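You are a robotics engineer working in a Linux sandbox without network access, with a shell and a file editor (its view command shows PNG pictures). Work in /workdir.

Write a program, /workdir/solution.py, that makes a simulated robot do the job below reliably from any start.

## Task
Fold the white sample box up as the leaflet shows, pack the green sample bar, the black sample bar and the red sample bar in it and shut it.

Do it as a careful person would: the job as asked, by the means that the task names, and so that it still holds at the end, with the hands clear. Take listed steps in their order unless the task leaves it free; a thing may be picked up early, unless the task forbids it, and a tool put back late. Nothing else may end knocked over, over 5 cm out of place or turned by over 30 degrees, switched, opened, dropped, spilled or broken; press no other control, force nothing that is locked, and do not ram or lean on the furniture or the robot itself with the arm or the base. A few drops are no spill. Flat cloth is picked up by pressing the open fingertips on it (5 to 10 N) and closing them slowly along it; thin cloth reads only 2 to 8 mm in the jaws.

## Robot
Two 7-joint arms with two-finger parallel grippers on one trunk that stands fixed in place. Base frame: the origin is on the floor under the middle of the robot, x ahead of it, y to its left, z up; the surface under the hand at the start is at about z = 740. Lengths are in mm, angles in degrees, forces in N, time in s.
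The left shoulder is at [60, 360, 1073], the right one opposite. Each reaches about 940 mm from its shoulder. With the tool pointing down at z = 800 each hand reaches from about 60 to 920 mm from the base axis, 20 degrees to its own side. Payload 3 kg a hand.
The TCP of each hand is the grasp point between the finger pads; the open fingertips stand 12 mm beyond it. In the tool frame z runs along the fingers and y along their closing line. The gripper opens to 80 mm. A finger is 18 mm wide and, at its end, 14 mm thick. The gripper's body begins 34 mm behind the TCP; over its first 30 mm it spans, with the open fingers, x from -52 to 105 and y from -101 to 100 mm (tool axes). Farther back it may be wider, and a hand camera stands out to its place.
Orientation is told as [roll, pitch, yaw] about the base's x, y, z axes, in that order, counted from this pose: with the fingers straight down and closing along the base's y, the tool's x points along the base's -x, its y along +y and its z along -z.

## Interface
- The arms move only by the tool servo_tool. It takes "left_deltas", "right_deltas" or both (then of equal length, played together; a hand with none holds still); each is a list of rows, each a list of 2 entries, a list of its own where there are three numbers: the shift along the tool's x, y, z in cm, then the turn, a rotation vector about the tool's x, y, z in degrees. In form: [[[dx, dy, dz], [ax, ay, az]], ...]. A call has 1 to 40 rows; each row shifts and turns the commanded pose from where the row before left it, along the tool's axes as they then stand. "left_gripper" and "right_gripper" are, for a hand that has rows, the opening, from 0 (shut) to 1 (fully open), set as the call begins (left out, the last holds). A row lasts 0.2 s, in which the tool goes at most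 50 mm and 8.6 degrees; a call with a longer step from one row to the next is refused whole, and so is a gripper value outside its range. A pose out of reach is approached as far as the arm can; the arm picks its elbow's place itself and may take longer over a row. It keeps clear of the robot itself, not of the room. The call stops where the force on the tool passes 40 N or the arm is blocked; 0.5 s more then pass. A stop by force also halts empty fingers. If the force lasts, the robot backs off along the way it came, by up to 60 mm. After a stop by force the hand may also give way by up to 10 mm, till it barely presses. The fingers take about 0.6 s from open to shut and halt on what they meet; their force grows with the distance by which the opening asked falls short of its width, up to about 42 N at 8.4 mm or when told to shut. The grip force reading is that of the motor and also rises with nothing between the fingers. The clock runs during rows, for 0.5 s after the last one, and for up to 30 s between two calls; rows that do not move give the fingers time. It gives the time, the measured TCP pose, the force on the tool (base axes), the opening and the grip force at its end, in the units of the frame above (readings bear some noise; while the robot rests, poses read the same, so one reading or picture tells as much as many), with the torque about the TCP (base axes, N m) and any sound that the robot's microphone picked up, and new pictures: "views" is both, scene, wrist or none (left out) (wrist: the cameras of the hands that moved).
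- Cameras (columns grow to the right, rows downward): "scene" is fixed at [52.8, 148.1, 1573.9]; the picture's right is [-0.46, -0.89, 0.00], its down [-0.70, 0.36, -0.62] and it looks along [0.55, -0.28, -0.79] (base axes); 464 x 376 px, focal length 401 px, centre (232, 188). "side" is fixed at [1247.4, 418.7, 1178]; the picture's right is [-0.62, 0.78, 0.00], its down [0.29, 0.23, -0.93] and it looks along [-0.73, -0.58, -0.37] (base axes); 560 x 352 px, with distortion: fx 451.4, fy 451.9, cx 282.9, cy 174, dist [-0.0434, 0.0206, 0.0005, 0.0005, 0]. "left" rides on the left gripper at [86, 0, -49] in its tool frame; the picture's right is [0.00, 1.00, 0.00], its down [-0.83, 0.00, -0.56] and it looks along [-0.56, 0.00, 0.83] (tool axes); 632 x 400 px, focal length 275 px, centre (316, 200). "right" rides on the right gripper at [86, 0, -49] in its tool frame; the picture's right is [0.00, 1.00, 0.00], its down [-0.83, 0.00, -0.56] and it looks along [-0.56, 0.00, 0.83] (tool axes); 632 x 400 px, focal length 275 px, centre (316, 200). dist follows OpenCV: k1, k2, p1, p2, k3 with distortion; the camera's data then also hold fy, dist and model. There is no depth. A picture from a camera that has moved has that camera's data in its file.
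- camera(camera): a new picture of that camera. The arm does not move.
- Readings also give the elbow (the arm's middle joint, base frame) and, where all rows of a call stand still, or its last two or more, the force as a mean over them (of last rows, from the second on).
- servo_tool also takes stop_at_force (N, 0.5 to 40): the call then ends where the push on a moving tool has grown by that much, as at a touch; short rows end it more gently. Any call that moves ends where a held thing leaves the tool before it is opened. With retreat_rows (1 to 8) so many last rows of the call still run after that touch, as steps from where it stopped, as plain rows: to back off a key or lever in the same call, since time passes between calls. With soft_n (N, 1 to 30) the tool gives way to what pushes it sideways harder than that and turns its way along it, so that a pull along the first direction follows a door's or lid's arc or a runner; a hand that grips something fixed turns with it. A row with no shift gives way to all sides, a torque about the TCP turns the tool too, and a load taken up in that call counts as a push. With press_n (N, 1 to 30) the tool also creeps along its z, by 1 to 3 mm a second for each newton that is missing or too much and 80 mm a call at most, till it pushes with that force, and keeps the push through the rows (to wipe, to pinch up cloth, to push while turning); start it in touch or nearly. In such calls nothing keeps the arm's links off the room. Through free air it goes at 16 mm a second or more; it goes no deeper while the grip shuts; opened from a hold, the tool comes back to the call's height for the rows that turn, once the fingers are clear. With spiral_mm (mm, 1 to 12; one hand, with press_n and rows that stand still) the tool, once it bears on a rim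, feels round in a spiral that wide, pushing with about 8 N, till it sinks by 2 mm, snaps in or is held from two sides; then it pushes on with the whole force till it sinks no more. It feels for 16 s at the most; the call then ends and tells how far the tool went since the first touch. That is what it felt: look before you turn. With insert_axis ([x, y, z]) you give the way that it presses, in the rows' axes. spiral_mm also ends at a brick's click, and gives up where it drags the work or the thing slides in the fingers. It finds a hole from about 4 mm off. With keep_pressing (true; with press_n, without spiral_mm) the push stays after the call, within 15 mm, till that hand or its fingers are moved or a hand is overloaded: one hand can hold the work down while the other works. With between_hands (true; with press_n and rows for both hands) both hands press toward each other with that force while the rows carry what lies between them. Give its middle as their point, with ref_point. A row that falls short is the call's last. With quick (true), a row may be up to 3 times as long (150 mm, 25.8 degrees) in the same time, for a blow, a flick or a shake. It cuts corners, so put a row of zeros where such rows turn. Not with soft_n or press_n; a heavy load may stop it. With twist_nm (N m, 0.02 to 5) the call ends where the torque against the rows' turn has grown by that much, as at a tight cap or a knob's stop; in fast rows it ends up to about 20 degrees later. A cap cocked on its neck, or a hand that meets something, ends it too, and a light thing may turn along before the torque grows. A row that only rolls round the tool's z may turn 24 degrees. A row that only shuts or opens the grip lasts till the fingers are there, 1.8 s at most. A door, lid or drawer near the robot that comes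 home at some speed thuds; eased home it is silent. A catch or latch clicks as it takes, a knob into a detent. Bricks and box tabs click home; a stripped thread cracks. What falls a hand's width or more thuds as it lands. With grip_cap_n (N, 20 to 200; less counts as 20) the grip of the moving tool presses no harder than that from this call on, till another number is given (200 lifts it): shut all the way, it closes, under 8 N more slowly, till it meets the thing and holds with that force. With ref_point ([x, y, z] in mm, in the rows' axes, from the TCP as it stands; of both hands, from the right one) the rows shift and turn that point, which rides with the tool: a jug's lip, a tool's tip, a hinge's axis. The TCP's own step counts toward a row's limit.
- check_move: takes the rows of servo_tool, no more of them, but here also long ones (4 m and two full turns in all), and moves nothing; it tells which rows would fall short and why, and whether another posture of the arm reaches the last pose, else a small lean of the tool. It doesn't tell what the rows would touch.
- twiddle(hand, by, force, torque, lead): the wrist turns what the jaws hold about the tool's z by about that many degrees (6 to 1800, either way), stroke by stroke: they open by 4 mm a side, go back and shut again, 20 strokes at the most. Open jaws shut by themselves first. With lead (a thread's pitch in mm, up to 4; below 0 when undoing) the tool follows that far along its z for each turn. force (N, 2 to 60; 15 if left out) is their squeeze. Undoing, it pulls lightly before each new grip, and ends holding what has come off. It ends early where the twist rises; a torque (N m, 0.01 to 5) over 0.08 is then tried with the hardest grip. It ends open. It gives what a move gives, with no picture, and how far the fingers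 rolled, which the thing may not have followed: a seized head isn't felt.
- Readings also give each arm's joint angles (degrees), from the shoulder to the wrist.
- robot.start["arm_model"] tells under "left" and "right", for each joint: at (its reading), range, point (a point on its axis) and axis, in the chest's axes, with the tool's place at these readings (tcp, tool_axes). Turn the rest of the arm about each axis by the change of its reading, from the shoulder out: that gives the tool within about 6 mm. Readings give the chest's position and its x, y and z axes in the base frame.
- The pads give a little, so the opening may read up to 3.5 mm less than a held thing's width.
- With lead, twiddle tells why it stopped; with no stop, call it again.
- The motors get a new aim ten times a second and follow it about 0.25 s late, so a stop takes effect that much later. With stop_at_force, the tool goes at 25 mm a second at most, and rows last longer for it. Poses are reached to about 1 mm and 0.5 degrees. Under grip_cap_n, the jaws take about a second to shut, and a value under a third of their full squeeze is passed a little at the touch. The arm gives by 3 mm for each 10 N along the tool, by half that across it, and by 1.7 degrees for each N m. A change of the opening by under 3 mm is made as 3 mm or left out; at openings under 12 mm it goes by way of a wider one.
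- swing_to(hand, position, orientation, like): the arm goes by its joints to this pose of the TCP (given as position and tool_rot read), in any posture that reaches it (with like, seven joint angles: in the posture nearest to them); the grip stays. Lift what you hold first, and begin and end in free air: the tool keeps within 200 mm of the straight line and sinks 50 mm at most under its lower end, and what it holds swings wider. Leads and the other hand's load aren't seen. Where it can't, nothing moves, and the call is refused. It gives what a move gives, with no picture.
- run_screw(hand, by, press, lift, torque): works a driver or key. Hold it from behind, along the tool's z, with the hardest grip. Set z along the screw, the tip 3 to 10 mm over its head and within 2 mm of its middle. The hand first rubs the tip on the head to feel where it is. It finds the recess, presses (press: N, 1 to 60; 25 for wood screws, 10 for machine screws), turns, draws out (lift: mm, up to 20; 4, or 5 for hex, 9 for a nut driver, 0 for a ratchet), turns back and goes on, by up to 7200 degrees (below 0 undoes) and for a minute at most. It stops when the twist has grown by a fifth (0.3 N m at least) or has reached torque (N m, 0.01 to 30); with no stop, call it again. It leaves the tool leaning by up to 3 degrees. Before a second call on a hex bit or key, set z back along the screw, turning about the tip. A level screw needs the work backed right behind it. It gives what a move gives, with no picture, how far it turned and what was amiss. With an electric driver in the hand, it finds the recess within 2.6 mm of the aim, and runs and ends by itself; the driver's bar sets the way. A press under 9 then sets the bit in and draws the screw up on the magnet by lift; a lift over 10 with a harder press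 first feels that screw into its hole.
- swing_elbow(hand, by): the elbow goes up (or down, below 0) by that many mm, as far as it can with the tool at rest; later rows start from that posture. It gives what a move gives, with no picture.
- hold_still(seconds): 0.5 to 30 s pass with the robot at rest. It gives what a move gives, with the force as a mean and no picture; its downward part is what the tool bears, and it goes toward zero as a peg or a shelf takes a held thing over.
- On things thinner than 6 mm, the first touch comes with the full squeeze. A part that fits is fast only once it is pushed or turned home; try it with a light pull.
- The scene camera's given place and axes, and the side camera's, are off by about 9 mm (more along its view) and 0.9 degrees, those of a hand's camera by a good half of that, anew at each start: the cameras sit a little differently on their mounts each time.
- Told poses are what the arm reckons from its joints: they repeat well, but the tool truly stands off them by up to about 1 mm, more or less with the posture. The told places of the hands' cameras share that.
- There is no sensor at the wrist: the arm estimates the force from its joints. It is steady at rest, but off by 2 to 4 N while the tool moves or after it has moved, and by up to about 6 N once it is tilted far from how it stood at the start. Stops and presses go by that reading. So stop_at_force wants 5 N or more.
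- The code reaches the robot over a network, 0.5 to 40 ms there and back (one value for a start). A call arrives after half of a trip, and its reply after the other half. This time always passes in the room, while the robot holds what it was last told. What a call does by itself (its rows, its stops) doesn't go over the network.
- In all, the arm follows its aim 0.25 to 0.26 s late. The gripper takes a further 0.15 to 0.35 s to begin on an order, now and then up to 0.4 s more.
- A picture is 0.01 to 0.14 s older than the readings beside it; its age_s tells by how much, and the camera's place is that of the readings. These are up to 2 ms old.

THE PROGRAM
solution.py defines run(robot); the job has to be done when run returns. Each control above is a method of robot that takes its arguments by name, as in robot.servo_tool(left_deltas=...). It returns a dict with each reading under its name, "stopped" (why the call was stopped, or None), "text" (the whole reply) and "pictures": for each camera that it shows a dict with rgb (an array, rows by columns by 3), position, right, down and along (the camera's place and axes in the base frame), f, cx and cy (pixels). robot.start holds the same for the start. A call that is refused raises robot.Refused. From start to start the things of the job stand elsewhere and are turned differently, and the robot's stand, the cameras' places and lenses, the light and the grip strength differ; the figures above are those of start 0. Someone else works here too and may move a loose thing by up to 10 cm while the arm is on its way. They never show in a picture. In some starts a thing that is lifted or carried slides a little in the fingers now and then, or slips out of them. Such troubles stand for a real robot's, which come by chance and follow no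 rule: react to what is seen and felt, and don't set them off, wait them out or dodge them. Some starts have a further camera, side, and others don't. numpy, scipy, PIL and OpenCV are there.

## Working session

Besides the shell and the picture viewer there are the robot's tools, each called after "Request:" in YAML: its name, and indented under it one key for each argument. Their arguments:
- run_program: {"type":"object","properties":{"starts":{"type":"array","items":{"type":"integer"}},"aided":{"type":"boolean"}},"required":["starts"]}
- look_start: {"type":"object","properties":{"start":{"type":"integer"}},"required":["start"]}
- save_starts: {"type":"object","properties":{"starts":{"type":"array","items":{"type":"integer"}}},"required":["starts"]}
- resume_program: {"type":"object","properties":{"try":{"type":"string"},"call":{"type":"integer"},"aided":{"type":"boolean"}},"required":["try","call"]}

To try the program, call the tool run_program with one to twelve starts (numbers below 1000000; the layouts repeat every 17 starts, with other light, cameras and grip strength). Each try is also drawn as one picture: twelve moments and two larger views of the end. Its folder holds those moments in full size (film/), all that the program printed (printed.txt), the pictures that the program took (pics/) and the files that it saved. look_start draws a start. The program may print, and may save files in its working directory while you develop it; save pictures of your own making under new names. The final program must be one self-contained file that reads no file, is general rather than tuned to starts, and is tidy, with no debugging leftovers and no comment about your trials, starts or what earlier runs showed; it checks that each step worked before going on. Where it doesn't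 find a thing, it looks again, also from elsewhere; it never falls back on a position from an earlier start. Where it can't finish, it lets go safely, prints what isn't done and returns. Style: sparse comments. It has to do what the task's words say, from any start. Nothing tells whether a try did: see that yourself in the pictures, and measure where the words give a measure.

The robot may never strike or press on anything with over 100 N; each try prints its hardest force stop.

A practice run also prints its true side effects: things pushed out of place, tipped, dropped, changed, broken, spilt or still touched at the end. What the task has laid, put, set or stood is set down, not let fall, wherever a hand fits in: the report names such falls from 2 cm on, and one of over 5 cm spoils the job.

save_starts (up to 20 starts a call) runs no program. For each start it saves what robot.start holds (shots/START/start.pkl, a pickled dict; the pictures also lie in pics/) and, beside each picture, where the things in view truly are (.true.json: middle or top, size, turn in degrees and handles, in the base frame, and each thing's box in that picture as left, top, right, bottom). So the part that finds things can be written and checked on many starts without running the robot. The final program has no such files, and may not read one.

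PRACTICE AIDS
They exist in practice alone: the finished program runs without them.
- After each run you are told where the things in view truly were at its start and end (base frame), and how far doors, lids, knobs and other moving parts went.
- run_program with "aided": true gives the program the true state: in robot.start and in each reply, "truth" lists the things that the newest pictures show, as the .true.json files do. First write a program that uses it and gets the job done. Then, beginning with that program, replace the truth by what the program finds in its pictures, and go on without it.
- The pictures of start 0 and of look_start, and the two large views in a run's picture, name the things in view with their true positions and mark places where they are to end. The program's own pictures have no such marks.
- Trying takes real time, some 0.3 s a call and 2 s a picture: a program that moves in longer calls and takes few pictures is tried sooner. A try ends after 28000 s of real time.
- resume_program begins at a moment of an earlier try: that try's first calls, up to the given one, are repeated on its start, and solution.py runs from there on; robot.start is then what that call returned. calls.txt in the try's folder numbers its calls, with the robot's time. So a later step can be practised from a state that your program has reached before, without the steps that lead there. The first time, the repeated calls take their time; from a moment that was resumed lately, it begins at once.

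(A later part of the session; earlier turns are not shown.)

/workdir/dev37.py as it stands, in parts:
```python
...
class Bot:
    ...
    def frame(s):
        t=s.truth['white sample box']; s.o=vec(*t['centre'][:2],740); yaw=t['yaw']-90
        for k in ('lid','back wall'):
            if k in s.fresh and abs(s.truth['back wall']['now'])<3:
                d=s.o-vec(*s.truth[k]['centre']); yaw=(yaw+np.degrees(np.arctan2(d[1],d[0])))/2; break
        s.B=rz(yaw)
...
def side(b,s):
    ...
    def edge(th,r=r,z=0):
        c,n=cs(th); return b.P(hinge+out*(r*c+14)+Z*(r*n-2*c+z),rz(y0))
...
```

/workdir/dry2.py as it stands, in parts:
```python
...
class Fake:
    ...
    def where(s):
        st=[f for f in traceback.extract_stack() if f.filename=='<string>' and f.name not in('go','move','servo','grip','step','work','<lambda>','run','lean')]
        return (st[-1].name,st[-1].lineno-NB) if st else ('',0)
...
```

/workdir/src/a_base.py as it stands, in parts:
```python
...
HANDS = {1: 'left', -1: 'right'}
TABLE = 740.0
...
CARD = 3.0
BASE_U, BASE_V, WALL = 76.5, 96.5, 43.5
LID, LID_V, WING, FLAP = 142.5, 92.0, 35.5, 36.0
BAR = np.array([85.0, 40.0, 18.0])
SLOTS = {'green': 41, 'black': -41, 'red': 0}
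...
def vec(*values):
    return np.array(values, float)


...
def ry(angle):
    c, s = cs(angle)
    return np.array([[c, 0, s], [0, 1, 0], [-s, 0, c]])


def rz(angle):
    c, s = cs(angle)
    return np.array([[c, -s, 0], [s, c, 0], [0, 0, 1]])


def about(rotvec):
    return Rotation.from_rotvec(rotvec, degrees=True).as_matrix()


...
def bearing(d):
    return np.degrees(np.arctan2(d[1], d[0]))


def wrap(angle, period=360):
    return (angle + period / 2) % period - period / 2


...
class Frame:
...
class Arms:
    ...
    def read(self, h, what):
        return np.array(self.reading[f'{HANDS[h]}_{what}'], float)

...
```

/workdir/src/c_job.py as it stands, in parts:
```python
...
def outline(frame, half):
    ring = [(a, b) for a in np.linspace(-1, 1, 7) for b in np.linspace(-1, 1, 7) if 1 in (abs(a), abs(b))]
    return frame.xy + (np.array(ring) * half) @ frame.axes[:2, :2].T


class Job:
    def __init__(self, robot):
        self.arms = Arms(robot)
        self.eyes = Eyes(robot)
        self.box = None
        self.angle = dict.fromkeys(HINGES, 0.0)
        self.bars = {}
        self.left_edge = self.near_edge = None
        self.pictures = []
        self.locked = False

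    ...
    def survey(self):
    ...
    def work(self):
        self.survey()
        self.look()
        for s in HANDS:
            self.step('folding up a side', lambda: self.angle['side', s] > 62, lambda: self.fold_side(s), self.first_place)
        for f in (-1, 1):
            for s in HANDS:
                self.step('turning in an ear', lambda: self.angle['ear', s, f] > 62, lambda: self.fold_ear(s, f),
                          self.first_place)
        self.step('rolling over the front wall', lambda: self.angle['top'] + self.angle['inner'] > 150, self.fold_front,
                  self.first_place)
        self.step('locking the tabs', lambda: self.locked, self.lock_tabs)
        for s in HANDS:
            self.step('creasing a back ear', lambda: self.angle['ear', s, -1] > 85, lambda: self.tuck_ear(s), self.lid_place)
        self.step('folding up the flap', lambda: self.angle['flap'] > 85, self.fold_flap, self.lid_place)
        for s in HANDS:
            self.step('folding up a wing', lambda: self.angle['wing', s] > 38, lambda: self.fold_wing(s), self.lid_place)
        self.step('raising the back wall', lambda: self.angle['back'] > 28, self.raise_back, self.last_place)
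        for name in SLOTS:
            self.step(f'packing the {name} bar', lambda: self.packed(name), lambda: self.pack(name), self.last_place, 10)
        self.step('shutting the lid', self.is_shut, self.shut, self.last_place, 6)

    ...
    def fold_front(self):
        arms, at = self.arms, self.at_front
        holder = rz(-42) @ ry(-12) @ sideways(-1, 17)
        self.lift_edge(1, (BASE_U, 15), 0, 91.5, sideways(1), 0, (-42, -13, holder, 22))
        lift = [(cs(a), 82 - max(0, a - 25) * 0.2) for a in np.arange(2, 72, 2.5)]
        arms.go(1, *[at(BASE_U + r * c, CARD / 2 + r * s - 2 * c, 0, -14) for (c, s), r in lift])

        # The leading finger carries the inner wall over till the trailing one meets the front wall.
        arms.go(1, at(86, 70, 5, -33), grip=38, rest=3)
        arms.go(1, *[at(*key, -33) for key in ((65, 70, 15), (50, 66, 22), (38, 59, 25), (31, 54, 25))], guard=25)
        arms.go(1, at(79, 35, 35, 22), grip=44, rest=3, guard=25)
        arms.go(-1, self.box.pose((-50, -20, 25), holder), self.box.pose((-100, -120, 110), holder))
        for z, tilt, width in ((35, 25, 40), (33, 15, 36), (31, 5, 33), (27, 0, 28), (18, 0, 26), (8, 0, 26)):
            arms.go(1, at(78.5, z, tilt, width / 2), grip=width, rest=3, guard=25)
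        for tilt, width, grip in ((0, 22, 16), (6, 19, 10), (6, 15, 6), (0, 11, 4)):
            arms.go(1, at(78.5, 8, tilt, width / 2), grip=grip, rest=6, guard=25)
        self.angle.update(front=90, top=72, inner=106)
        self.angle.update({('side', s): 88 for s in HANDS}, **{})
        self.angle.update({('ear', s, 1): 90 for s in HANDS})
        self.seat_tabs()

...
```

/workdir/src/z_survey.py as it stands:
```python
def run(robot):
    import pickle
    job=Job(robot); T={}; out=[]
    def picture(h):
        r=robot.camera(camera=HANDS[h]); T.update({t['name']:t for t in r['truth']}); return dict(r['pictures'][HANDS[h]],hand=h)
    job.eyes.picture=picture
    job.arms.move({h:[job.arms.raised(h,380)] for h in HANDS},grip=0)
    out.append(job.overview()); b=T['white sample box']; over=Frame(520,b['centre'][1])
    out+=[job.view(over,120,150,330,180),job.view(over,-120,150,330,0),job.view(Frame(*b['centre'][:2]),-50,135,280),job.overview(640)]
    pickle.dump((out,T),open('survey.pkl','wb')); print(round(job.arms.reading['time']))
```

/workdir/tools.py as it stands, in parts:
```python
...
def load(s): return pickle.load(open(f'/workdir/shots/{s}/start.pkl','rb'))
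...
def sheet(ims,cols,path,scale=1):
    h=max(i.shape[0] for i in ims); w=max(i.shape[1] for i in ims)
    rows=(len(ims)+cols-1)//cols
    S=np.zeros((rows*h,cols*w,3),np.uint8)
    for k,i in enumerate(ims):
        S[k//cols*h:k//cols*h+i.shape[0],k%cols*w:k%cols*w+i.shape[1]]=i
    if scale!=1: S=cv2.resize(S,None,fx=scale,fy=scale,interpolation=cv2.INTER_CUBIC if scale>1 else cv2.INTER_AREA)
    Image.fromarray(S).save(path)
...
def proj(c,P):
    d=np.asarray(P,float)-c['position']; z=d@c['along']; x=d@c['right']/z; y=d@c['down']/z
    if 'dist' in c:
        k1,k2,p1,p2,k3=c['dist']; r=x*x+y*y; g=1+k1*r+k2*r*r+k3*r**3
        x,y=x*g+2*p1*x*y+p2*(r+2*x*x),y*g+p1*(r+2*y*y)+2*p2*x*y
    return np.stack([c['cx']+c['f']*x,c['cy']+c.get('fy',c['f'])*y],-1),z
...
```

```bash
cd /workdir && cat > src/b_eyes.py <<'EOF'


def mirrored(half):
    return half + [(u, -v) for u, v in half[::-1]]


def strip(u0, u1, v):
    return mirrored([(u0, v), (u1, v)])


# Each panel of the flat blank: parent, a point on its crease, the way it extends, its outline.
PANELS = {
    'base': (None, None, None, strip(-BASE_U, BASE_U, BASE_V)),
    'front': ('base', (BASE_U, 0), 0, strip(BASE_U, 120, 96.5)),
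    'top': ('front', (120, 0), 0, strip(120, 126.5, 94)),
    'inner': ('top', (126.5, 0), 0, strip(126.5, 168, 93)),
    'back': ('base', (-BASE_U, 0), 180, strip(-BASE_U, -120, 96.5)),
    'lid': ('back', (-120, 0), 180, strip(-120, -262.5, LID_V)),
    'flap': ('lid', (-262.5, 0), 180, mirrored([(-262.5, 88), (-298.5, 76)])),
}
for _s in HANDS:
    for _part, _parent, _crease, _heading, _shape in (
            (('side', _s), 'base', (0, BASE_V), 90, [(-74, 96.5), (74, 96.5), (74, 140), (-74, 140)]),
            (('ear', _s, 1), ('side', _s), (74, 0), 0, [(74, 99), (129, 99), (129, 128.5), (109, 138.5), (74, 138.5)]),
            (('ear', _s, -1), ('side', _s), (-74, 0), 180, [(-74, 99), (-124, 99), (-124, 128.5), (-104, 138.5), (-74, 138.5)]),
            (('wing', _s), 'lid', (0, LID_V), 90,
             [(-125, 92), (-128, 104), (-136, 116), (-148, 124), (-163, 127.5), (-241, 127.5), (-255, 92)])):
        PANELS[_part] = (_parent, (_crease[0], _s * _crease[1]), _s * _heading, [(u, _s * v) for u, v in _shape])
HINGES = [part for part in PANELS if part != 'base']
LEAFLET = np.array([(x, y, z) for x in (-210, 210) for y, z in ((0, 0), (-124, 265))], float)


def prism(outline_, height):
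    return np.array([(u, v, z) for z in (0, height) for u, v in outline_], float)


SLABS = {part: prism(panel[3], CARD) for part, panel in PANELS.items()}
BRICK = prism(strip(-BAR[0] / 2, BAR[0] / 2, BAR[1] / 2), BAR[2])


def box_solids(angle):
    """The corners of every panel in the box frame, folded by these hinge angles."""
    placed = {'base': (np.eye(3), np.zeros(3))}
    for part in HINGES:
        parent, crease, heading, _ = PANELS[part]
        turn, point = rz(heading) @ ry(-angle[part]) @ rz(-heading), vec(*crease, CARD / 2)
        axes, origin = placed[parent]
        placed[part] = axes @ turn, origin + axes @ (point - turn @ point)
    return [SLABS[part] @ axes.T + origin for part, (axes, origin) in placed.items()]


class Picture:
    """One view of a hand camera, with its colours taken relative to the table's wood."""

    ROWS = 268  # the fingers show below this row
    WOOD = vec(-0.16, -0.33, -0.57)  # log colour of the wood against white card

    def __init__(self, shot, mount, cast):
        self.mount = mount
        self.position = np.array(shot['position'], float)
        self.axes = np.stack([shot['right'], shot['down'], shot['along']], 1)
        self.lens = vec(shot['f'], shot.get('fy', shot['f'])), vec(shot['cx'], shot['cy']) - 0.5
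        self.dist = shot.get('dist')
        log = np.log(np.asarray(shot['rgb'])[:self.ROWS].astype(np.float32) + 4)
        warm, mid = log[..., 0] - log[..., 2], log[..., 1] - log[..., 2]
        wood = (warm > 0.25) & (mid > 0.35 * warm) & (mid < 0.8 * warm) & (log[..., 0] > 4.2)
        self.white = np.median(log[wood], 0) - self.WOOD if wood.sum() > 3000 else cast
        self.colour = cv2.GaussianBlur(log - self.white.astype(np.float32), (0, 0), 0.8)
        red, green, blue = np.moveaxis(self.colour, -1, 0)
        self.light, self.warm, self.green = (red + green + blue) / 3, red - blue, green - (red + blue) / 2
        self.tones = np.dstack([self.light, 3 * self.warm, 3 * self.green])
        self.wood = (soft(self.warm, 0.15, 0.3) * soft(self.warm, 0.75, 0.6) * soft(self.green, -0.07, -0.02)
                     * soft(self.green, 0.16, 0.1) * soft(self.light, -1.4, -1.1))
        grey = soft(np.abs(self.warm) + np.abs(self.green), 0.3, 0.17)
        self.card = grey * (soft(self.light, -0.6, -0.3) + soft(self.light, -1.3, -0.9)) + grey * 0 - 1 * 1.0
        self.card = np.where(self.card > -1, self.card, -1)

    def eye(self):
        return self.position + self.axes @ self.mount[:3], self.axes @ about(self.mount[3:])

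    def project(self, points):
        position, axes = self.eye()
        local = (points - position) @ axes
        xy = local[..., :2] / np.maximum(local[..., 2:], 20)
        if self.dist is not None:
            k1, k2, _, _, k3 = self.dist
            r2 = np.minimum((xy ** 2).sum(-1, keepdims=True), 2.5)
            xy = xy * (1 + r2 * (k1 + r2 * (k2 + r2 * k3)))
        return xy * self.lens[0] + self.lens[1]

    def sees(self, pixels, margin=0):
        return ((pixels >= margin) & (pixels <= np.array(self.light.shape[::-1]) - 1 - margin)).all(-1)

    def pick(self, image, pixels):
        """Nearest pixel values; 0 outside the picture."""
        index = np.clip(np.rint(pixels), 0, np.array(image.shape[1::-1]) - 1).astype(int)
        return image[index[..., 1], index[..., 0]] * self.sees(pixels)

    def draw(self, solids):
        """Paints convex solids far to near. Returns the map of their numbers and their outlines' corners."""
        position, _ = self.eye()
        numbers, hulls = np.zeros(self.light.shape, np.uint8), {}
        middles = np.array([solid.mean(0) for solid in solids])
        for k in np.argsort(3 * middles[:, 2] - np.linalg.norm(middles - position, axis=1)):
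            pixels = self.project(solids[k]).astype(np.float32)
            hulls[k] = cv2.convexHull(pixels, returnPoints=False)[:, 0]
            cv2.fillConvexPoly(numbers, np.rint(pixels[hulls[k]] * 8).astype(np.int32), int(k) + 1, shift=3)
        return numbers, hulls

    def edges(self, solids, spacing=4):
        """Points along the visible outlines of solids."""
        numbers, hulls = self.draw(solids)
        first = np.cumsum([0] + [len(solid) for solid in solids])
        a, b, owner = (np.concatenate(column) for column in zip(*[
            (first[k] + hull, first[k] + np.roll(hull, -1), np.full(len(hull), k)) for k, hull in hulls.items()]))
        corners = np.vstack(solids)
        d = self.project(corners[b]) - self.project(corners[a])
        length = np.linalg.norm(d, axis=1)
        count = np.minimum(length / spacing, 120).astype(int)
        line = np.repeat(np.arange(len(a)), count)
        t = (np.arange(len(line)) - np.repeat(np.cumsum(count) - count, count) + 0.5) / count[line]
        points = Edges(self, a[line], b[line], t, (d[line] / length[line, None]) @ [[0, -1], [1, 0]], owner[line])
        pixels = points.pixels(corners)
        points.behind = self.pick(numbers, pixels + 2.5 * points.normal).astype(int) - 1
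        shown = self.pick(numbers, pixels - points.normal) == points.owner + 1
        return numbers, points.only(shown & self.sees(pixels, 3) & (points.behind != points.owner))


class Edges:
    """Points on a model's outlines in one picture, each between two of the model's corners."""

    def __init__(self, picture, a, b, t, normal, owner, behind=None):
        self.picture, self.a, self.b, self.t, self.normal, self.owner, self.behind = picture, a, b, t, normal, owner, behind

    def only(self, keep):
        return Edges(self.picture, *[x[keep] for x in (self.a, self.b, self.t, self.normal, self.owner, self.behind)])

    def pixels(self, corners):
        return self.picture.project(corners[self.a] + (corners[self.b] - corners[self.a]) * self.t[:, None])

    def contrast(self, corners, reach):
        """The change of tone across each point, at whole pixel offsets up to `reach`."""
        at = self.pixels(corners)[:, None] + self.normal[:, None] * np.arange(-reach - 1, reach + 2)[:, None]
        at = at.astype(np.float32)
        tones = cv2.remap(self.picture.tones, at[..., 0], at[..., 1], cv2.INTER_LINEAR, borderMode=cv2.BORDER_REPLICATE)
        return np.linalg.norm(tones[:, 2:] - tones[:, :-2], axis=-1)

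    def match(self, corners, reach):
        """Where the picture has its edge near each point, and how far that can be trusted."""
        contrast = self.contrast(corners, reach + 1)
        offsets = np.arange(-reach, reach + 1)
        peak = (contrast[:, 1:-1] >= contrast[:, :-2]) & (contrast[:, 1:-1] >= contrast[:, 2:])
        strength = peak * np.minimum(contrast[:, 1:-1], 0.6)
        best = np.argmax(strength * (1 - 0.5 * np.abs(offsets) / reach), 1)
        rows = np.arange(len(best))
        low, mid, high = (contrast[rows, best + k] for k in range(3))
        offset = offsets[best] + np.clip(0.5 * (high - low) / np.maximum(2 * mid - low - high, 1e-3), -0.5, 0.5)
        return self.pixels(corners) + self.normal * offset[:, None], soft(strength[rows, best], 0.1, 0.45)


def soft(x, zero, one):
    return np.clip((x - zero) / (one - zero), 0, 1)


def refine(pictures, model, values, spread, reaches=(6, 3, 2)):
    """Fits a model's free outlines to the pictures' edges.

    `model` turns values into solids; `spread` is how far each value is expected to be off.
    Returns the values and the share of the outline that lies on an edge.
    """
    values = expected = np.array(values, float)
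    share = 0.0
    for reach in reaches:
        solids = model(values)
        found = [edges.only(edges.behind < 0) for edges in (picture.edges(solids)[1] for picture in pictures)]
        found = [(edges, *edges.match(np.vstack(solids), reach)) for edges in found if len(edges.t)]
        if not found:
            return values, 0.0

        def misses(values):
            corners = np.vstack(model(values))
            return np.concatenate([((edges.pixels(corners) - target) * edges.normal).sum(1) for edges, target, _ in found])

        trust = np.concatenate([weight for _, _, weight in found])
        values = expected + spread * least_squares(
            lambda x: np.r_[misses(expected + spread * x) * trust, x], (values - expected) / spread,
            loss='soft_l1' if reach > 2 else 'cauchy', f_scale=0.25 * reach + 0.2, max_nfev=12, xtol=1e-4, ftol=1e-4).x
        share = np.mean((np.abs(misses(values)) < 1.3) & (trust > 0.2))
    return values, share


def search(pictures, terms, xs, ys, yaws):
    """The frame on a grid whose points best fit; `terms` are (points, function giving a picture's map)."""
    grid = np.array([(x, y, 0) for x in xs for y in ys], float)
    maps = [[cv2.GaussianBlur(of(picture).astype(np.float32), (0, 0), 1.5) for _, of in terms] for picture in pictures]
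    scores = np.zeros((len(yaws), len(grid)))
    for i, yaw in enumerate(yaws):
        for j, (points, _) in enumerate(terms):
            world = Frame(0, 0, yaw).world(points) + grid[:, None]
            for picture, images in zip(pictures, maps):
                scores[i] += picture.pick(images[j], picture.project(world)).mean(1)
    i, k = np.unravel_index(scores.argmax(), scores.shape)
    return Frame(*grid[k, :2], yaws[i])


def around(value, span, step):
    return np.arange(value - span, value + span + step / 2, step)


class Eyes:
    def __init__(self, robot):
        self.robot = robot
        self.mounts = {h: np.zeros(6) for h in HANDS}
        self.white = {h: np.log(vec(190, 190, 190)) for h in HANDS}

    def picture(self, h):
        picture = Picture(self.robot.camera(camera=HANDS[h])['pictures'][HANDS[h]], self.mounts[h], self.white[h])
        self.white[h] = picture.white
        return picture

    @staticmethod
    def box_terms(angle):
        solids = box_solids(angle)
        inside = np.vstack([(0.8 * solid + 0.2 * solid.mean(0))[:len(solid) // 2] for solid in solids])
        flat = np.vstack(solids)[:, :2]
        ring = np.array([(*(solid[k, :2] + d), 0) for solid in solids for k in range(len(solid) // 2)
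                         for d in ((18, 0), (-18, 0), (0, 18), (0, -18))])
        hulls = [cv2.convexHull(solid[:, :2].astype(np.float32)) for solid in solids]
        clear = [max(cv2.pointPolygonTest(hull, tuple(p[:2]), True) for hull in hulls) < -12 for p in ring]
        return [(inside, lambda picture: picture.card), (ring[clear], lambda picture: -picture.card)]

    def find_box(self, pictures, angle):
        terms, solids = self.box_terms(angle), box_solids(angle)
        box = search(pictures, terms, range(380, 780, 20), range(-400, 200, 20), range(-90, 91, 8))
        box = search(pictures, terms, around(box.xy[0], 24, 6), around(box.xy[1], 24, 6), around(box.yaw, 10, 2))
        values, share = refine(pictures, lambda p: [Frame(*p).world(solid) for solid in solids],
                               (*box.xy, box.yaw), vec(20, 20, 5), (10, 8, 6))
        self.share = share
        return Frame(*values)

    def calibrate(self, pictures, box):
        """Finds how the cameras sit on their mounts from several views of the flat blank."""
        solids = box_solids(dict.fromkeys(HINGES, 0))

        def model(values):
            self.mounts[1][:], self.mounts[-1][:] = values[3:9], values[9:]
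            return [Frame(*values[:3]).world(solid) for solid in solids]

        values, share = refine(pictures, model, np.r_[box.xy, box.yaw, np.zeros(12)],
                               np.r_[20, 20, 5, [4, 4, 4, 0.5, 0.5, 0.5] * 2], (12, 9, 6, 3, 2))
        model(values)
        self.share = share
        return Frame(*values[:3]) if share > 0.6 else None
EOF
cat > vt.py <<'EOF'
import pickle,time,numpy as np,cv2
from tools import sheet
G={}; exec(''.join(open(f'/workdir/src/{f}.py').read() for f in ('a_base','b_eyes','c_job')),G); globals().update({k:v for k,v in G.items() if k[0]!='_'})
np.set_printoptions(precision=1,suppress=True,linewidth=200)
class R:
    def camera(s,camera): return {'pictures':{camera:s.shot}}
def pics(E,shots):
    out=[]
    for c in shots: E.robot.shot=c; p=E.picture(c['hand']); p.rgb=c['rgb']; out.append(p)
    return out
def overlay(p,solids,k=2,col=(255,0,0),im=None):
    im=cv2.resize(p.rgb[:290],None,fx=k,fy=k,interpolation=cv2.INTER_CUBIC) if im is None else im; _,e=p.edges(solids,5)
    for q,b in zip(e.pixels(np.vstack(solids)),e.behind): cv2.circle(im,tuple(np.rint((q+.5)*k-.5).astype(int)),1,col if b<0 else (0,0,255),-1)
    return im
NAMES={'front':'front wall','top':'wall top','inner':'inner wall','back':'back wall','lid':'lid','flap':'lid flap'}
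for s_,n in ((1,'right'),(-1,'left')): NAMES.update({('side',s_):n+' side',('wing',s_):n+' lid wing',('ear',s_,1):n+' front ear',('ear',s_,-1):n+' back ear'})
def truebox(T):
    "box frame from the pivots/centres of the truth"
    b=T['white sample box']; c=np.array(b['centre'][:2]); d=[]
    for a,z in (('right side','left side'),('right front ear','left front ear'),('right back ear','left back ear')):
        a,z=(T.get('white sample box '+k) for k in (a,z))
        if a and z and abs(a['now']-z['now'])<20: d.append(np.array(a['pivot'][:2])-z['pivot'][:2])
    yaw=bearing(np.sum(d,0))-90 if d else b['yaw']-90
    return Frame(*c,np.clip(yaw,b['yaw']-90.5,b['yaw']-89.5))
EOF
cat > t1.py <<'EOF'
from vt import *
flat=dict.fromkeys(HINGES,0); ims=[]
for s in (1,12,7,9,3,15):
    o,T=pickle.load(open(f'runs/038_start{s}/survey.pkl','rb')); E=Eyes(R()); P=[pics(E,v) for v in o]; t=truebox(T); t0=time.time()
    b=E.find_box(P[0],flat); t1=time.time(); sh=E.share
    c=E.calibrate(P[0]+P[1]+P[2],b) or b
    print(s,b.xy-t.xy,round(b.yaw-t.yaw,1),round(sh,2),'|',c.xy-t.xy,round(c.yaw-t.yaw,1),round(E.share,2),E.mounts[1],E.mounts[-1],round(t1-t0,1),round(time.time()-t1,1))
    S=box_solids(flat)
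    for v in (P[3][:1],P[3][1:],P[3]):
        q,sh=refine(v,lambda p:[Frame(*p).world(x) for x in S],(*c.xy,c.yaw),vec(20,20,5)); print('     look',q-[*t.xy,t.yaw],round(sh,2),end='')
    print()
    if s==7: sheet([overlay(p,[c.world(x) for x in S]) for p in P[3]],1,'v/a.png')
EOF
python t1.py
```

```text
1 [ 6.3 -1.6] -0.2 0.67 | [-0.1 -0.3] -0.2 0.9 [ 1.5  3.2 11.2  0.1 -0.2  0.1] [ 7.8  6.3 -1.2  0.4 -0.  -0.1] 0.3 0.6
     look [ 0.7  0.  -0.2] 0.85     look [ 0.4 -0.3 -0.3] 0.88     look [ 0.5 -0.1 -0.2] 0.87
12 [4.5 5.2] 0.0 0.71 | [-0.2  0.4] -0.2 0.87 [ 1.5  6.1 -6.5  0.2 -0.4 -0.1] [ 4.4 -1.8 -0.4  0.3  0.1  0.3] 0.3 1.0
     look [ 0.2 -0.2 -0.2] 0.87     look [ 0.   1.3 -0.2] 0.87     look [ 0.1  0.6 -0.2] 0.87
7 [ 2.3 -6. ] 0.1 0.47 | [1.1 0.1] 0.3 0.88 [-4.5 -1.  -9.4  0.2  0.2 -0.2] [-0.8  2.1 17.6 -0.3 -0.2  0.1] 0.4 0.5
     look [0.6 0.1 0.3] 0.86     look [2.1 0.7 0.2] 0.83     look [1.4 0.4 0.3] 0.86
9 [4.4 3.1] 0.5 0.5 | [1.3 0.6] 0.0 0.9 [ 0.7  1.3 -5.1  0.2  0.1  0.1] [ 4.  -0.9 -6.7  0.   0.1  0.5] 0.3 0.4
     look [ 1.  -0.6  0.1] 0.92     look [1.2 1.2 0.1] 0.87     look [1.2 0.6 0. ] 0.88
3 [-3.8  1.4] -0.2 0.52 | [-0.6  0.2] 0.1 0.9 [ -4.4   2.5 -10.4  -0.2   0.1  -0.4] [-6.7  0.   0.3  0.1  0.1  0.4] 0.3 0.5
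     look [-0.3  0.1  0.1] 0.86     look [0.2 0.1 0.2] 0.85     look [-0.1  0.1  0.1] 0.86
15 [-0.8 -0.2] -1.1 0.19 | [ 0.8 -0.7] -0.1 0.88 [ 1.  -1.6 -0.3 -1.  -0.2  0.4] [ 2.2  3.8  3.2 -0.2 -0.3 -0.4] 0.3 1.1
     look [ 0.7 -0.2 -0.1] 0.83     look [ 1.2 -0.7 -0.2] 0.89     look [ 0.9 -0.4 -0.2] 0.85
```

View /workdir/v/a.png

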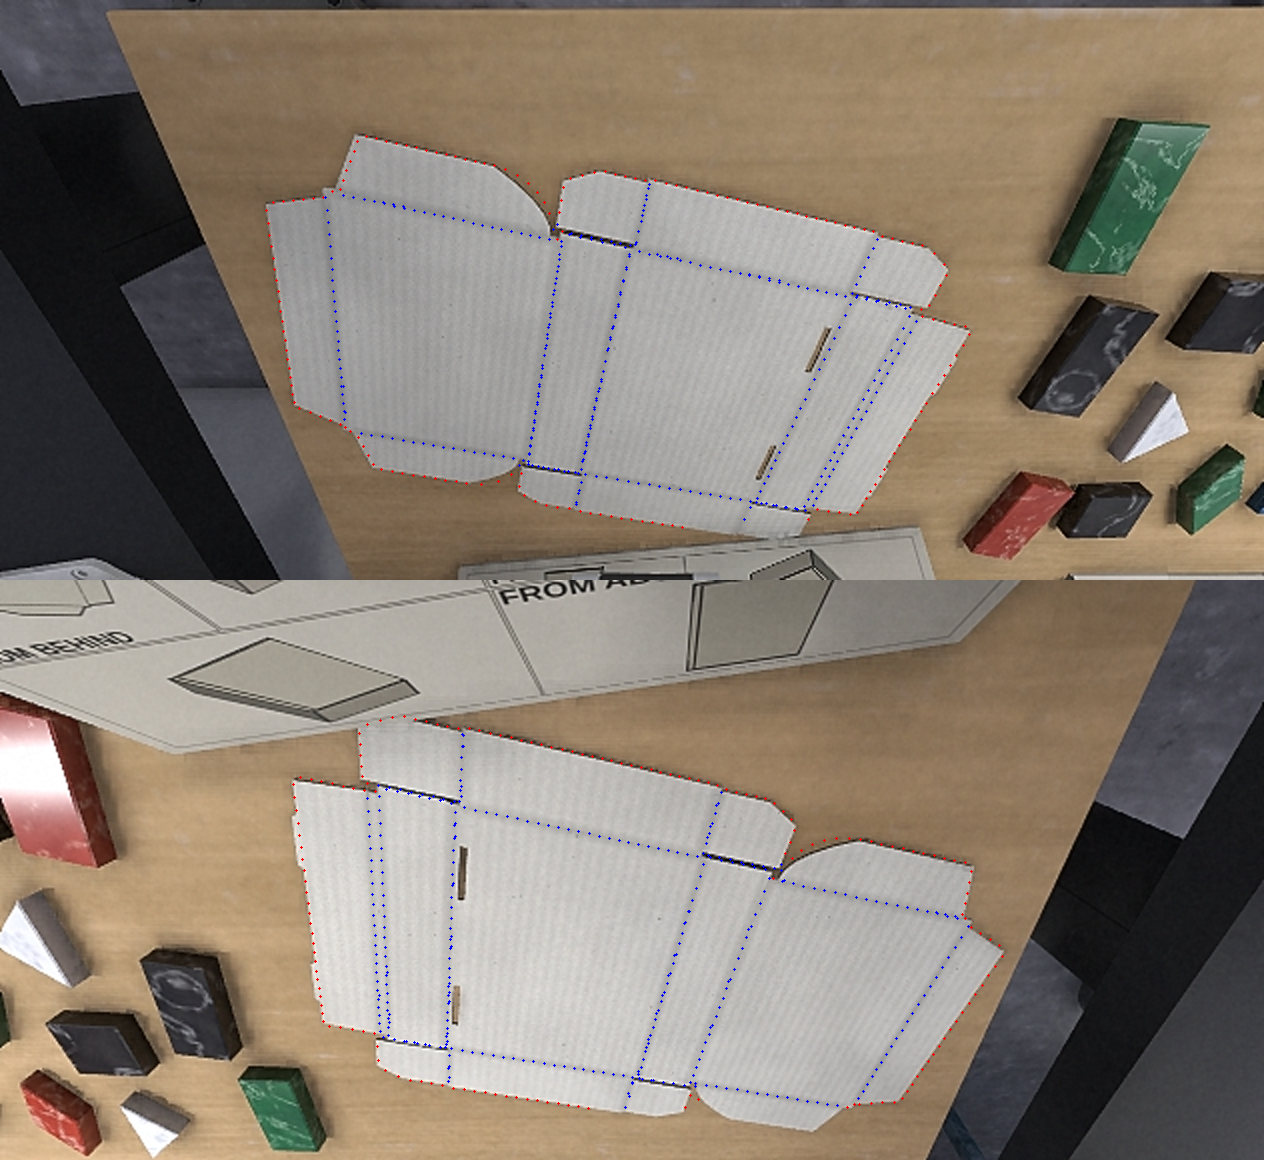

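```bash
cd /workdir && sed -i 's/\[4, 4, 4, 0.5, 0.5, 0.5\]/[4, 4, 9, 0.5, 0.5, 0.5]/' src/b_eyes.py && cat > t1.py <<'EOF'
from vt import *
flat=dict.fromkeys(HINGES,0); S=box_solids(flat); C=np.vstack(S); acc=None; n=0
res=.5; u=np.arange(180,-310,-res); v=np.arange(150,-150,-res); U,V=np.meshgrid(u,v,indexing='ij'); tot=np.zeros(U.shape); cnt=tot.copy()
D=[]
for s in (1,12,7,9,3,15):
    o,T=pickle.load(open(f'runs/038_start{s}/survey.pkl','rb')); E=Eyes(R()); P=[pics(E,v) for v in o]
    c=E.calibrate(sum(P,[]),E.find_box(P[0],flat)); D.append((P,T))
    for p in P[3]+P[1]:
        q=p.project(c.world(np.stack([U,V,U*0+2],-1))).astype(np.float32); ok=p.sees(q,2)
        tot+=ok*cv2.remap(p.warm,q[...,0],q[...,1],cv2.INTER_LINEAR); cnt+=ok
m=tot/np.maximum(cnt,1); m=(m+m[:,::-1])/2; m=m<.2
for uu in (160,150,140,131,127,124,120,115,110,105,100,80,50,0,-60,-80,-100,-104,-110,-115,-120,-123,-126,-128,-131,-135,-140,-145,-150,-155,-160,-165,-170,-200,-238,-242,-246,-250,-254,-258,-264,-270,-290,-297):
    r=m[int((180-uu)/res)]; print(f'{uu}:{v[r.argmax()]-.25:.1f}',end=' ')
print()
for vv in (0,20,50,85,104,115,125): r=m[:,int((150-vv)/res)]; print(vv,u[np.nonzero(np.diff(r))[0]]-.25)
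# leaflet
def model(x,l): return [l.world([(a*x[4]+x[5],y,z) for a in (-1,1) for y,z in (x[0:2],x[2:4])])]
for P,T in D:
    t=T['sample box leaflet']; l=Frame(*t['centre'][:2],t['yaw']+180)
    x,sh=refine(sum(P,[]),lambda x:model(x,l),(96,5,-28,265,210,0),vec(20,20,40,10,10,10),(14,10,6,3,2)); print(x,round(sh,2))
sheet([overlay(p,model(x,l),1) for p in sum(P[:4],[])],2,'v/a.png')
EOF
python t1.py
```

```text
160:91.8 150:92.8 140:93.2 131:93.8 127:129.2 124:131.2 120:132.8 115:135.8 110:137.8 105:138.2 100:138.2 80:138.2 50:140.2 0:140.2 -60:140.2 -80:138.2 -100:138.2 -104:138.2 -110:135.2 -115:133.2 -120:130.8 -123:128.8 -126:97.2 -128:101.2 -131:105.2 -135:109.2 -140:113.8 -145:117.2 -150:120.2 -155:123.2 -160:125.8 -165:127.2 -170:127.8 -200:128.2 -238:128.8 -242:128.2 -246:123.8 -250:113.8 -254:103.8 -258:95.2 -264:91.8 -270:86.2 -290:79.8 -297:77.8 
0 [ 168.2 -299.2]
20 [ 168.2 -299.2]
50 [ 171.2   71.8   68.8 -299.8]
85 [ 168.2 -276.2]
104 [ 129.8 -125.2 -129.8 -254.2]
115 [ 129.8 -124.8 -141.2 -249.8]
125 [ 129.8 -124.8 -158.2 -245.8]
[ 96.4   4.  -41.8 243.8 210.8  -0.6] 0.93
[ 97.4   2.3 -46.  249.6 211.2  -0.4] 0.94
[ 95.9   3.8 -43.  242.3 211.3   1.4] 0.92
[ 97.7   3.  -41.6 242.6 210.5  -0.6] 0.89
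[ 95.8   1.  -27.8 258.5 211.8  -0.6] 0.92
[ 96.4   3.7 -42.6 246.6 210.7  -0.2] 0.97
```

View /workdir/v/a.png

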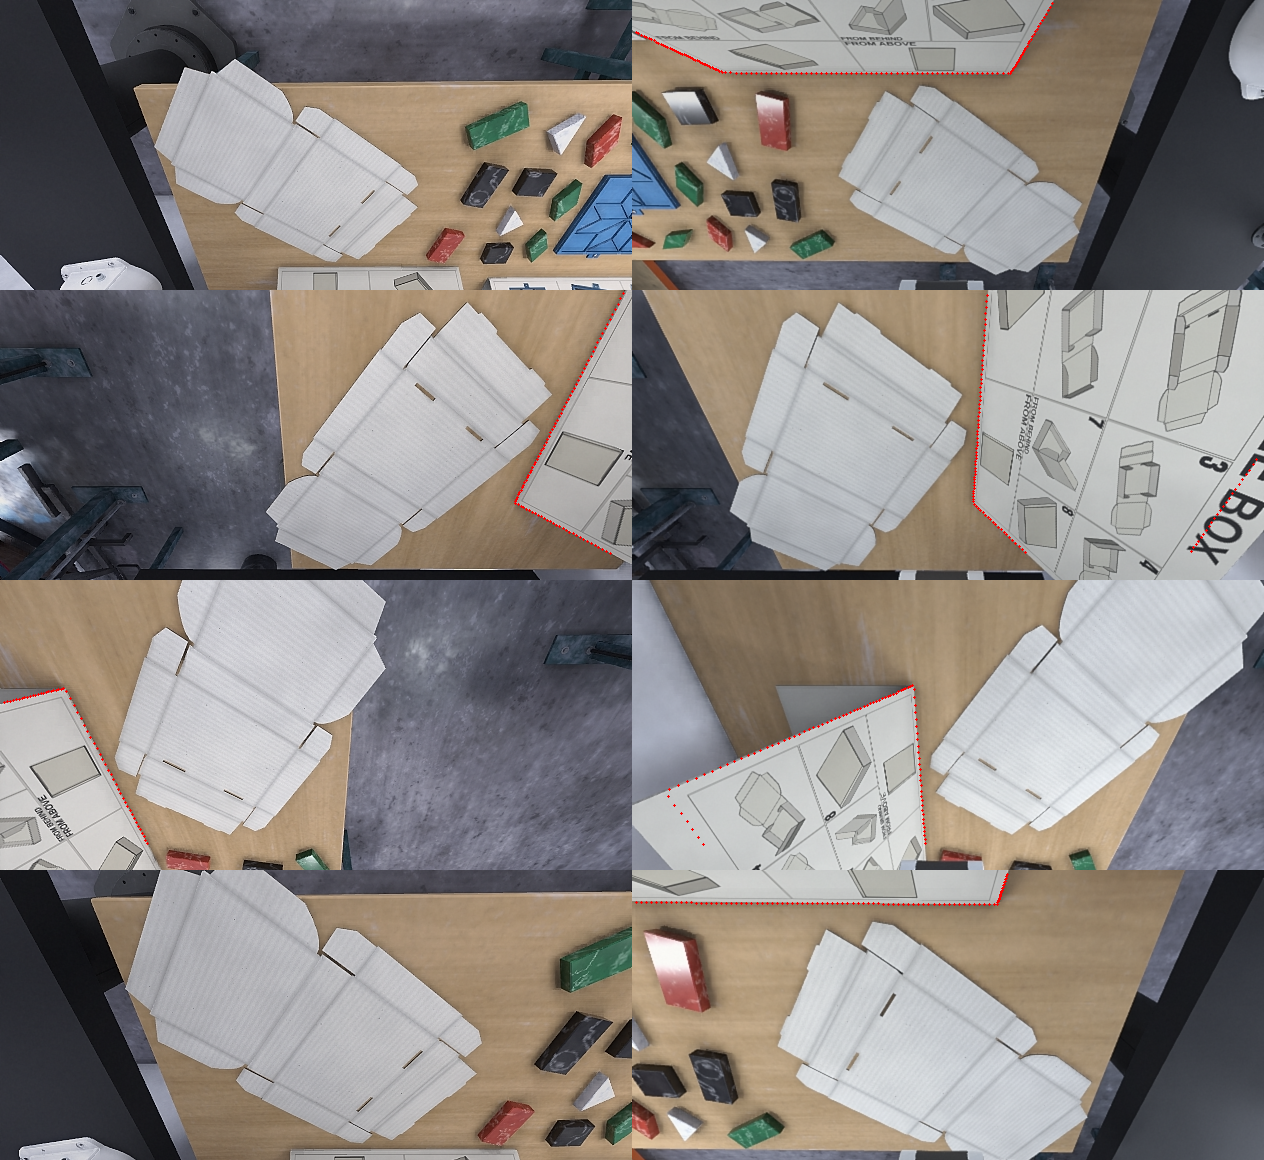

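```bash
cd /workdir && python - <<'EOF'
s=open('src/b_eyes.py').read()
s=s.replace("[(-125, 92), (-128, 104), (-136, 116), (-148, 124), (-163, 127.5), (-241, 127.5), (-255, 92)]","[(-124, 92), (-130, 104), (-142, 115.5), (-163, 127.5), (-244, 128), (-259, 92)]")
s=s.replace("mirrored([(-262.5, 88), (-298.5, 76)])","mirrored([(-262.5, 88.5), (-299, 77)])").replace("strip(126.5, 168, 93)","mirrored([(126.5, 94), (168, 91.5)])")
s=s.replace("(129, 99), (129, 128.5), (109, 138.5)","(129.5, 99), (129.5, 128.5), (109, 138.5)").replace("(-124, 99), (-124, 128.5)","(-124.5, 99), (-124.5, 128.5)")
s=s.replace("for x in (-210, 210) for y, z in ((0, 0), (-124, 265))","for x in (-211, 211) for y, z in ((0, 3), (-151, 265))")
a=s.index("        self.card = grey"); b=s.index("    def eye(self)")
s=s[:a]+"""        self.card = grey * (soft(self.light, -0.6, -0.3) + soft(self.light, -1.3, -0.9)) - 1
        self.marble = {'green': soft(self.green, 0.13, 0.22) * soft(np.abs(self.warm + 0.2), 0.45, 0.3),
                       'black': grey * soft(self.light, -0.65, -0.9),
                       'red': soft(self.green, -0.09, -0.18) * soft(self.warm, 0.15, 0.3)}

"""+s[b:]
a=s.index("def search("); b=s.index("def around")
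s=s[:a]+'''def search(pictures, terms, places, yaws):
    """Scores frames on a grid; `terms` pair points of the frame with a map of each picture.

    Returns the frames at the best places, best first.
    """
    places = np.c_[places, np.zeros(len(places))]
    scores = np.zeros((len(yaws), len(places)))
    for points, of in terms:
        maps = [cv2.GaussianBlur(of(picture).astype(np.float32), (0, 0), 1.2) for picture in pictures]
        for i, yaw in enumerate(yaws):
            world = Frame(0, 0, yaw).world(points) + places[:, None]
            scores[i] += sum(picture.pick(image, picture.project(world)).mean(1) for picture, image in zip(pictures, maps))
    best, left = [], scores.max(0)
    while len(best) < 4 and np.isfinite(left).any():
        k = left.argmax()
        best.append(Frame(*places[k, :2], yaws[scores[:, k].argmax()]))
        left[np.linalg.norm(places - places[k], axis=1) < 35] = -np.inf
    return best


def grid(xs, ys):
    return np.array([(x, y) for x in xs for y in ys], float)


def place_rigid(pictures, solids, frame, reaches, rise=1e-3):
    values, share = refine(pictures, lambda p: [Frame(*p).world(solid) for solid in solids],
                           (*frame.xy, frame.yaw, frame.z), vec(20, 20, 10, rise), reaches)
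    return Frame(*values), share


'''+s[b:]
a=s.index("    def find_box"); b=s.index("    def calibrate")
s=s[:a]+'''    def find_box(self, pictures, angle):
        terms = self.box_terms(angle)
        box = search(pictures, terms, grid(range(380, 780, 20), range(-400, 200, 20)), range(-90, 91, 8))[0]
        box = search(pictures, terms, box.xy + grid(around(0, 24, 6), around(0, 24, 6)), around(box.yaw, 10, 2))[0]
        return place_rigid(pictures, box_solids(angle), box, (10, 8, 6))[0]

'''+s[b:]
s=s.replace("        flat = np.vstack(solids)[:, :2]\n","")
s+='''
    @staticmethod
    def table_edge(pictures, point, across, along):
        """The outermost place where the wood ends; a view from outside also shows the table's side."""
        found = []
        for picture in pictures:
            inner, outer = (picture.project(np.array([[(*point(a + d, b), TABLE) for b in along] for a in across], float))
                            for d in np.array([-1, 1]) * (across[1] - across[0]) * 2)
            step = (picture.pick(picture.wood, inner) - picture.pick(picture.wood, outer)) * picture.sees(inner) * picture.sees(outer)
            score = np.convolve(step.mean(1), np.ones(5) / 5, 'same')
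            if score.max() > 0.25:
                found.append(score.argmax())
        return across[int(np.percentile(found, 30))] if found else None

    def table_edges(self, pictures):
        left = self.table_edge(pictures, lambda y, x: (x, y), range(-100, 300, 2), range(300, 850, 10))
        near = left and self.table_edge(pictures, lambda x, y: (x, y), range(400, 100, -2), range(left - 300, left, 10))
        return left, near

    @staticmethod
    def find_leaflets(pictures):
        """The leaflets that stand on the table; each frame lies under the middle of one's lower edge."""
        face = np.array([(x, -0.58 * z, z) for x in (-195, -170, -100, 0, 100, 170, 195) for z in (14, 40)])
        table = np.array([(x, 14, 0) for x in range(-200, 201, 50)] + [(x, y, 0) for x in (-226, 226) for y in (0, -12, -24)])
        terms = [(face, lambda picture: picture.card), (table, lambda picture: picture.wood)]
        leaflets = []
        for xs in (range(400, 800, 12), range(900, 1300, 12)):
            guess = search(pictures, terms, grid(xs, range(-600, -100, 10)), range(-24, 25, 4))[0]
            leaflet, share = place_rigid(pictures, [LEAFLET], guess, (12, 8, 4, 2))
            if share > 0.4:
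                leaflets.append(leaflet)
            Eyes.log = getattr(Eyes, 'log', []) + [(leaflet.xy, round(leaflet.yaw), round(share, 2))]
        return leaflets

    @staticmethod
    def bar_fit(pictures, name, guess, reaches):
        """Fits a bar near a guess; rates the fit by its edges and its colour."""
        bar, share = place_rigid(pictures, [BRICK], guess, reaches, 6 if len(pictures) > 1 else 1e-3)
        top = bar.world(np.c_[grid(np.linspace(-39, 39, 9), np.linspace(-16, 16, 5)), np.full(45, BAR[2])])
        pixels = [(picture, picture.project(top)) for picture in pictures]
        colour = np.max([picture.pick(picture.marble[name], at) for picture, at in pixels], 0).mean()
        wood = np.max([picture.pick(picture.wood, at).mean() for picture, at in pixels])
        return bar, share, colour - wood

    def find_bar(self, pictures, name, left_edge):
        top = np.c_[grid((-38, -30, -10, 10, 30, 38), (-15, 0, 15)), np.full(18, BAR[2])]
        ring = np.array([(x, y, 12) for x in (-30, 0, 30) for y in (-33, 33)] + [(x, y, 12) for x in (-56, 56) for y in (-10, 10)])
        places = grid(range(350, 1050, 6), range(-550, int(left_edge), 6))
        middles = np.c_[places, np.full(len(places), TABLE + BAR[2])]
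        places = places[np.max([picture.pick(picture.marble[name], picture.project(middles)) for picture in pictures], 0) > 0.5]
        if not len(places):
            return None
        terms = [(top, lambda picture: picture.marble[name]), (ring, lambda picture: -0.6 * picture.marble[name])]
        fits = [self.bar_fit(pictures, name, guess, (6, 3, 2)) for guess in search(pictures, terms, places, range(0, 180, 10))]
        fits.sort(key=lambda fit: -fit[1] - fit[2])
        self.fits = fits
        bar, share, colour = fits[0]
        return bar if share > 0.65 and colour > 0.55 else None
'''
open('src/b_eyes.py','w').write(s)
EOF
cat > t1.py <<'EOF'
from vt import *
flat=dict.fromkeys(HINGES,0); ims=[]
for s in (1,12,7,9,3,15):
    o,T=pickle.load(open(f'runs/038_start{s}/survey.pkl','rb')); E=Eyes(R()); P=[pics(E,v) for v in o]; t=truebox(T); t0=time.time()
    A=P[0]+P[1]+P[2]; c=E.calibrate(A,E.find_box(P[0],flat)); left,near=E.table_edges(A); Eyes.log=[]; L=E.find_leaflets(A+P[4])
    l=T['sample box leaflet']; l=Frame(*l['centre'][:2],l['yaw']+180)
    print(s,c.xy-t.xy,round(c.yaw-t.yaw,1),round(E.share,2),'edges',left,near,'leaf',l.world((0,96.5,0))[:2],round(wrap(l.yaw)),Eyes.log,round(time.time()-t0,1))
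    for V in (P[0],P[3],P[4]):
        print('   ',end='')
        for k in SLOTS:
            E.fits=[]; b=E.find_bar(V,k,left); tb=T[k+' sample bar']
            print(k[0],b and (np.r_[b.xy-tb['centre'][:2],b.z,wrap(b.yaw-tb['yaw']-90,180)]),' '.join(f'{f[1]:.2f}/{f[2]:.2f}' for f in E.fits[:2]),end=' | ')
        print()
    im=None
    for l in L: im=overlay(P[4][0],[l.world(LEAFLET)],1,im=im)
    ims.append(im); im=None
    for l in L: im=overlay(P[4][1],[l.world(LEAFLET)],1,im=im)
    ims.append(im)
sheet(ims,2,'v/a.png',.8)
EOF
python t1.py | sed 's/array//g; s/np.float64//g; s/  */ /g'
```

```text
1 [ 0.5 -0.3] -0.2 0.97 edges 50 244 leaf [ 575.8 -332.2] -7 [(([ 521.9, -107.9]), 17, (0.05)), (([ 890.5, -264.6]), -14, (0.11))] 2.0
 g None 0.50/0.99 0.31/0.53 | b [ 2.8 -1.8 -3.4 -3.2] 0.68/0.91 0.51/0.78 | r [ 3.7 -1.4 -4.9 -0.4] 0.93/0.81 0.29/0.65 | 
 g None 0.30/0.55 0.32/0.47 | b [ 5.2 -1.1 -4.4 -1.1] 0.68/0.90 0.37/0.77 | r [ 2. -2.2 -1.4 0. ] 0.79/0.70 0.35/0.27 | 
 g None 0.58/1.00 0.25/0.32 | b None 0.61/0.97 0.59/0.66 | r [ 2.3 -2.1 -4.4 -0.2] 0.92/0.81 0.25/0.41 | 
12 [0.3 0.4] -0.1 0.96 edges 50 246 leaf [ 522.4 -313.6] -2 [(([ 521.5, -312.4]), -2, (1.0)), (([ 921. , -273.9]), 2, (0.18))] 1.8
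 g None 0.57/1.00 0.30/0.48 | b None 0.57/0.96 0.52/0.26 | r None 0.25/0.60 0.16/0.45 | 
 g None 0.59/1.00 0.46/0.19 | b None 0.54/0.97 0.75/0.34 | r None 0.36/0.27 0.57/-0.04 | 
 g None 0.63/0.99 0.31/0.34 | b None 0.64/0.96 0.53/0.17 | r None 0.30/0.06 0.24/0.09 | 
7 [1.6 0. ] 0.3 0.95 edges 150 296 leaf [ 610.2 -250.2] 7 [(([ 611.4, -250.1]), 7, (0.95)), (([ 903.2, -263.7]), -9, (0.19))] 1.6
 g [ 1.6 1.5 -2.4 0. ] 0.88/1.00 0.69/0.56 | b [ 2.8 1.5 -3. 0.9] 0.94/0.93 0.64/0.49 | r [-0.2 6.4 4.5 -1.6] 0.77/0.85 0.46/0.27 | 
 g [ 0.9 2.3 -1.2 0. ] 0.70/0.92 0.44/0.11 | b [ 3.3 1.6 -3. 0.7] 0.94/0.93 0.52/0.34 | r [ 4.4 0.6 -1.2 -0. ] 0.94/0.70 0.34/0.31 | 
 g [ 0.1 1.1 -2. 0.9] 0.75/1.00 0.38/0.30 | b [ 1.6 0.6 -3.2 0.5] 0.98/0.98 0.58/0.16 | r [ 2.4 -0.2 -1.5 -0.9] 0.97/1.00 0.47/0.20 | 
9 [1.8 0.7] -0.0 0.97 edges 100 246 leaf [ 530.6 -298.4] 8 [(([ 531.3, -297.3]), 8, (0.97)), (([ 899. , -343.8]), -21, (0.11))] 1.7
 g None 0.55/1.00 0.43/0.46 | b [ 1.7 1.9 -2.2 -0.6] 0.73/0.97 0.39/0.49 | r None 0.31/0.66 0.42/0.05 | 
 g [ 6. -0.4 -8. -0.2] 0.94/0.69 0.29/0.45 | b None 0.64/0.92 0.49/0.54 | r None 0.59/0.06 0.40/0.12 | 
 g None 0.58/1.00 0.27/0.23 | b None 0.63/0.96 0.43/0.46 | r None 0.29/0.16 0.37/-0.16 | 
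3 [-0.2 -0.1] 0.1 0.96 edges 0 0 leaf [ 502.4 -445.6] -2 [(([ 554., -105.]), -19, (0.06)), (([ 890.2, -254. ]), -10, (0.09))] 1.6
 g None 0.48/0.91 0.38/0.47 | b [ 1.6 1.5 -4.5 1.2] 0.79/0.91 0.63/0.09 | r [ 5.1 0.4 -9.8 0.7] 0.97/0.91 0.29/0.59 | 
 g None 0.52/0.45 0.28/0.42 | b None 0.60/0.95 0.54/0.13 | r None 0.41/-0.01 0.18/-0.12 | 
 g None 0.56/1.00 0.20/0.34 | b [-0.4 1.6 -4.1 -0.5] 0.72/0.94 0.49/0.15 | r [ 1.1 0. -4.6 0.5] 0.97/0.88 0.26/0.44 | 
15 [ 1. -0.9] -0.1 0.96 edges 98 244 leaf [ 639. -300.5] 0 [(([ 639.1, -300.7]), 0, (0.99)), (([ 906.5, -300.8]), 0, (0.3))] 1.5
 g [ 3.1 -0.8 -2.5 -0.2] 0.78/1.00 0.45/0.63 | b [ 2.7 -1.7 -2.1 -0.6] 0.76/0.95 0.55/0.31 | r [ 1.6 -1.1 -0.8 -0.5] 0.92/0.99 0.27/0.66 | 
 g [-1.1 1.8 4.9 0.2] 0.67/0.67 0.33/0.35 | b [ 4.7 -1.3 -2.9 -0.3] 0.76/0.93 0.38/0.26 | r None 0.64/0.80 0.58/0.50 | 
 g [ 2.6 -0.2 -3. 0.1] 0.82/1.00 0.31/0.26 | b [ 2.2 -1.1 -2.4 -0.4] 0.85/0.95 0.60/0.19 | r [ 1.2 -1.4 -1. -0.8] 0.98/0.99 0.60/0.29 | Traceback (most recent call last):
  File "/workdir/t1.py", line 19, in <module>
    sheet(ims,2,'v/a.png',.8)
    ~~~~~^^^^^^^^^^^^^^^^^^^^
  File "/workdir/tools.py", line 11, in sheet
    h=max(i.shape[0] for i in ims); w=max(i.shape[1] for i in ims)
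  File "/workdir/tools.py", line 11, in <genexpr>
    h=max(i.shape[0] for i in ims); w=max(i.shape[1] for i in ims)
          ^^^^^^^
AttributeError: 'NoneType' object has no attribute 'shape'
```

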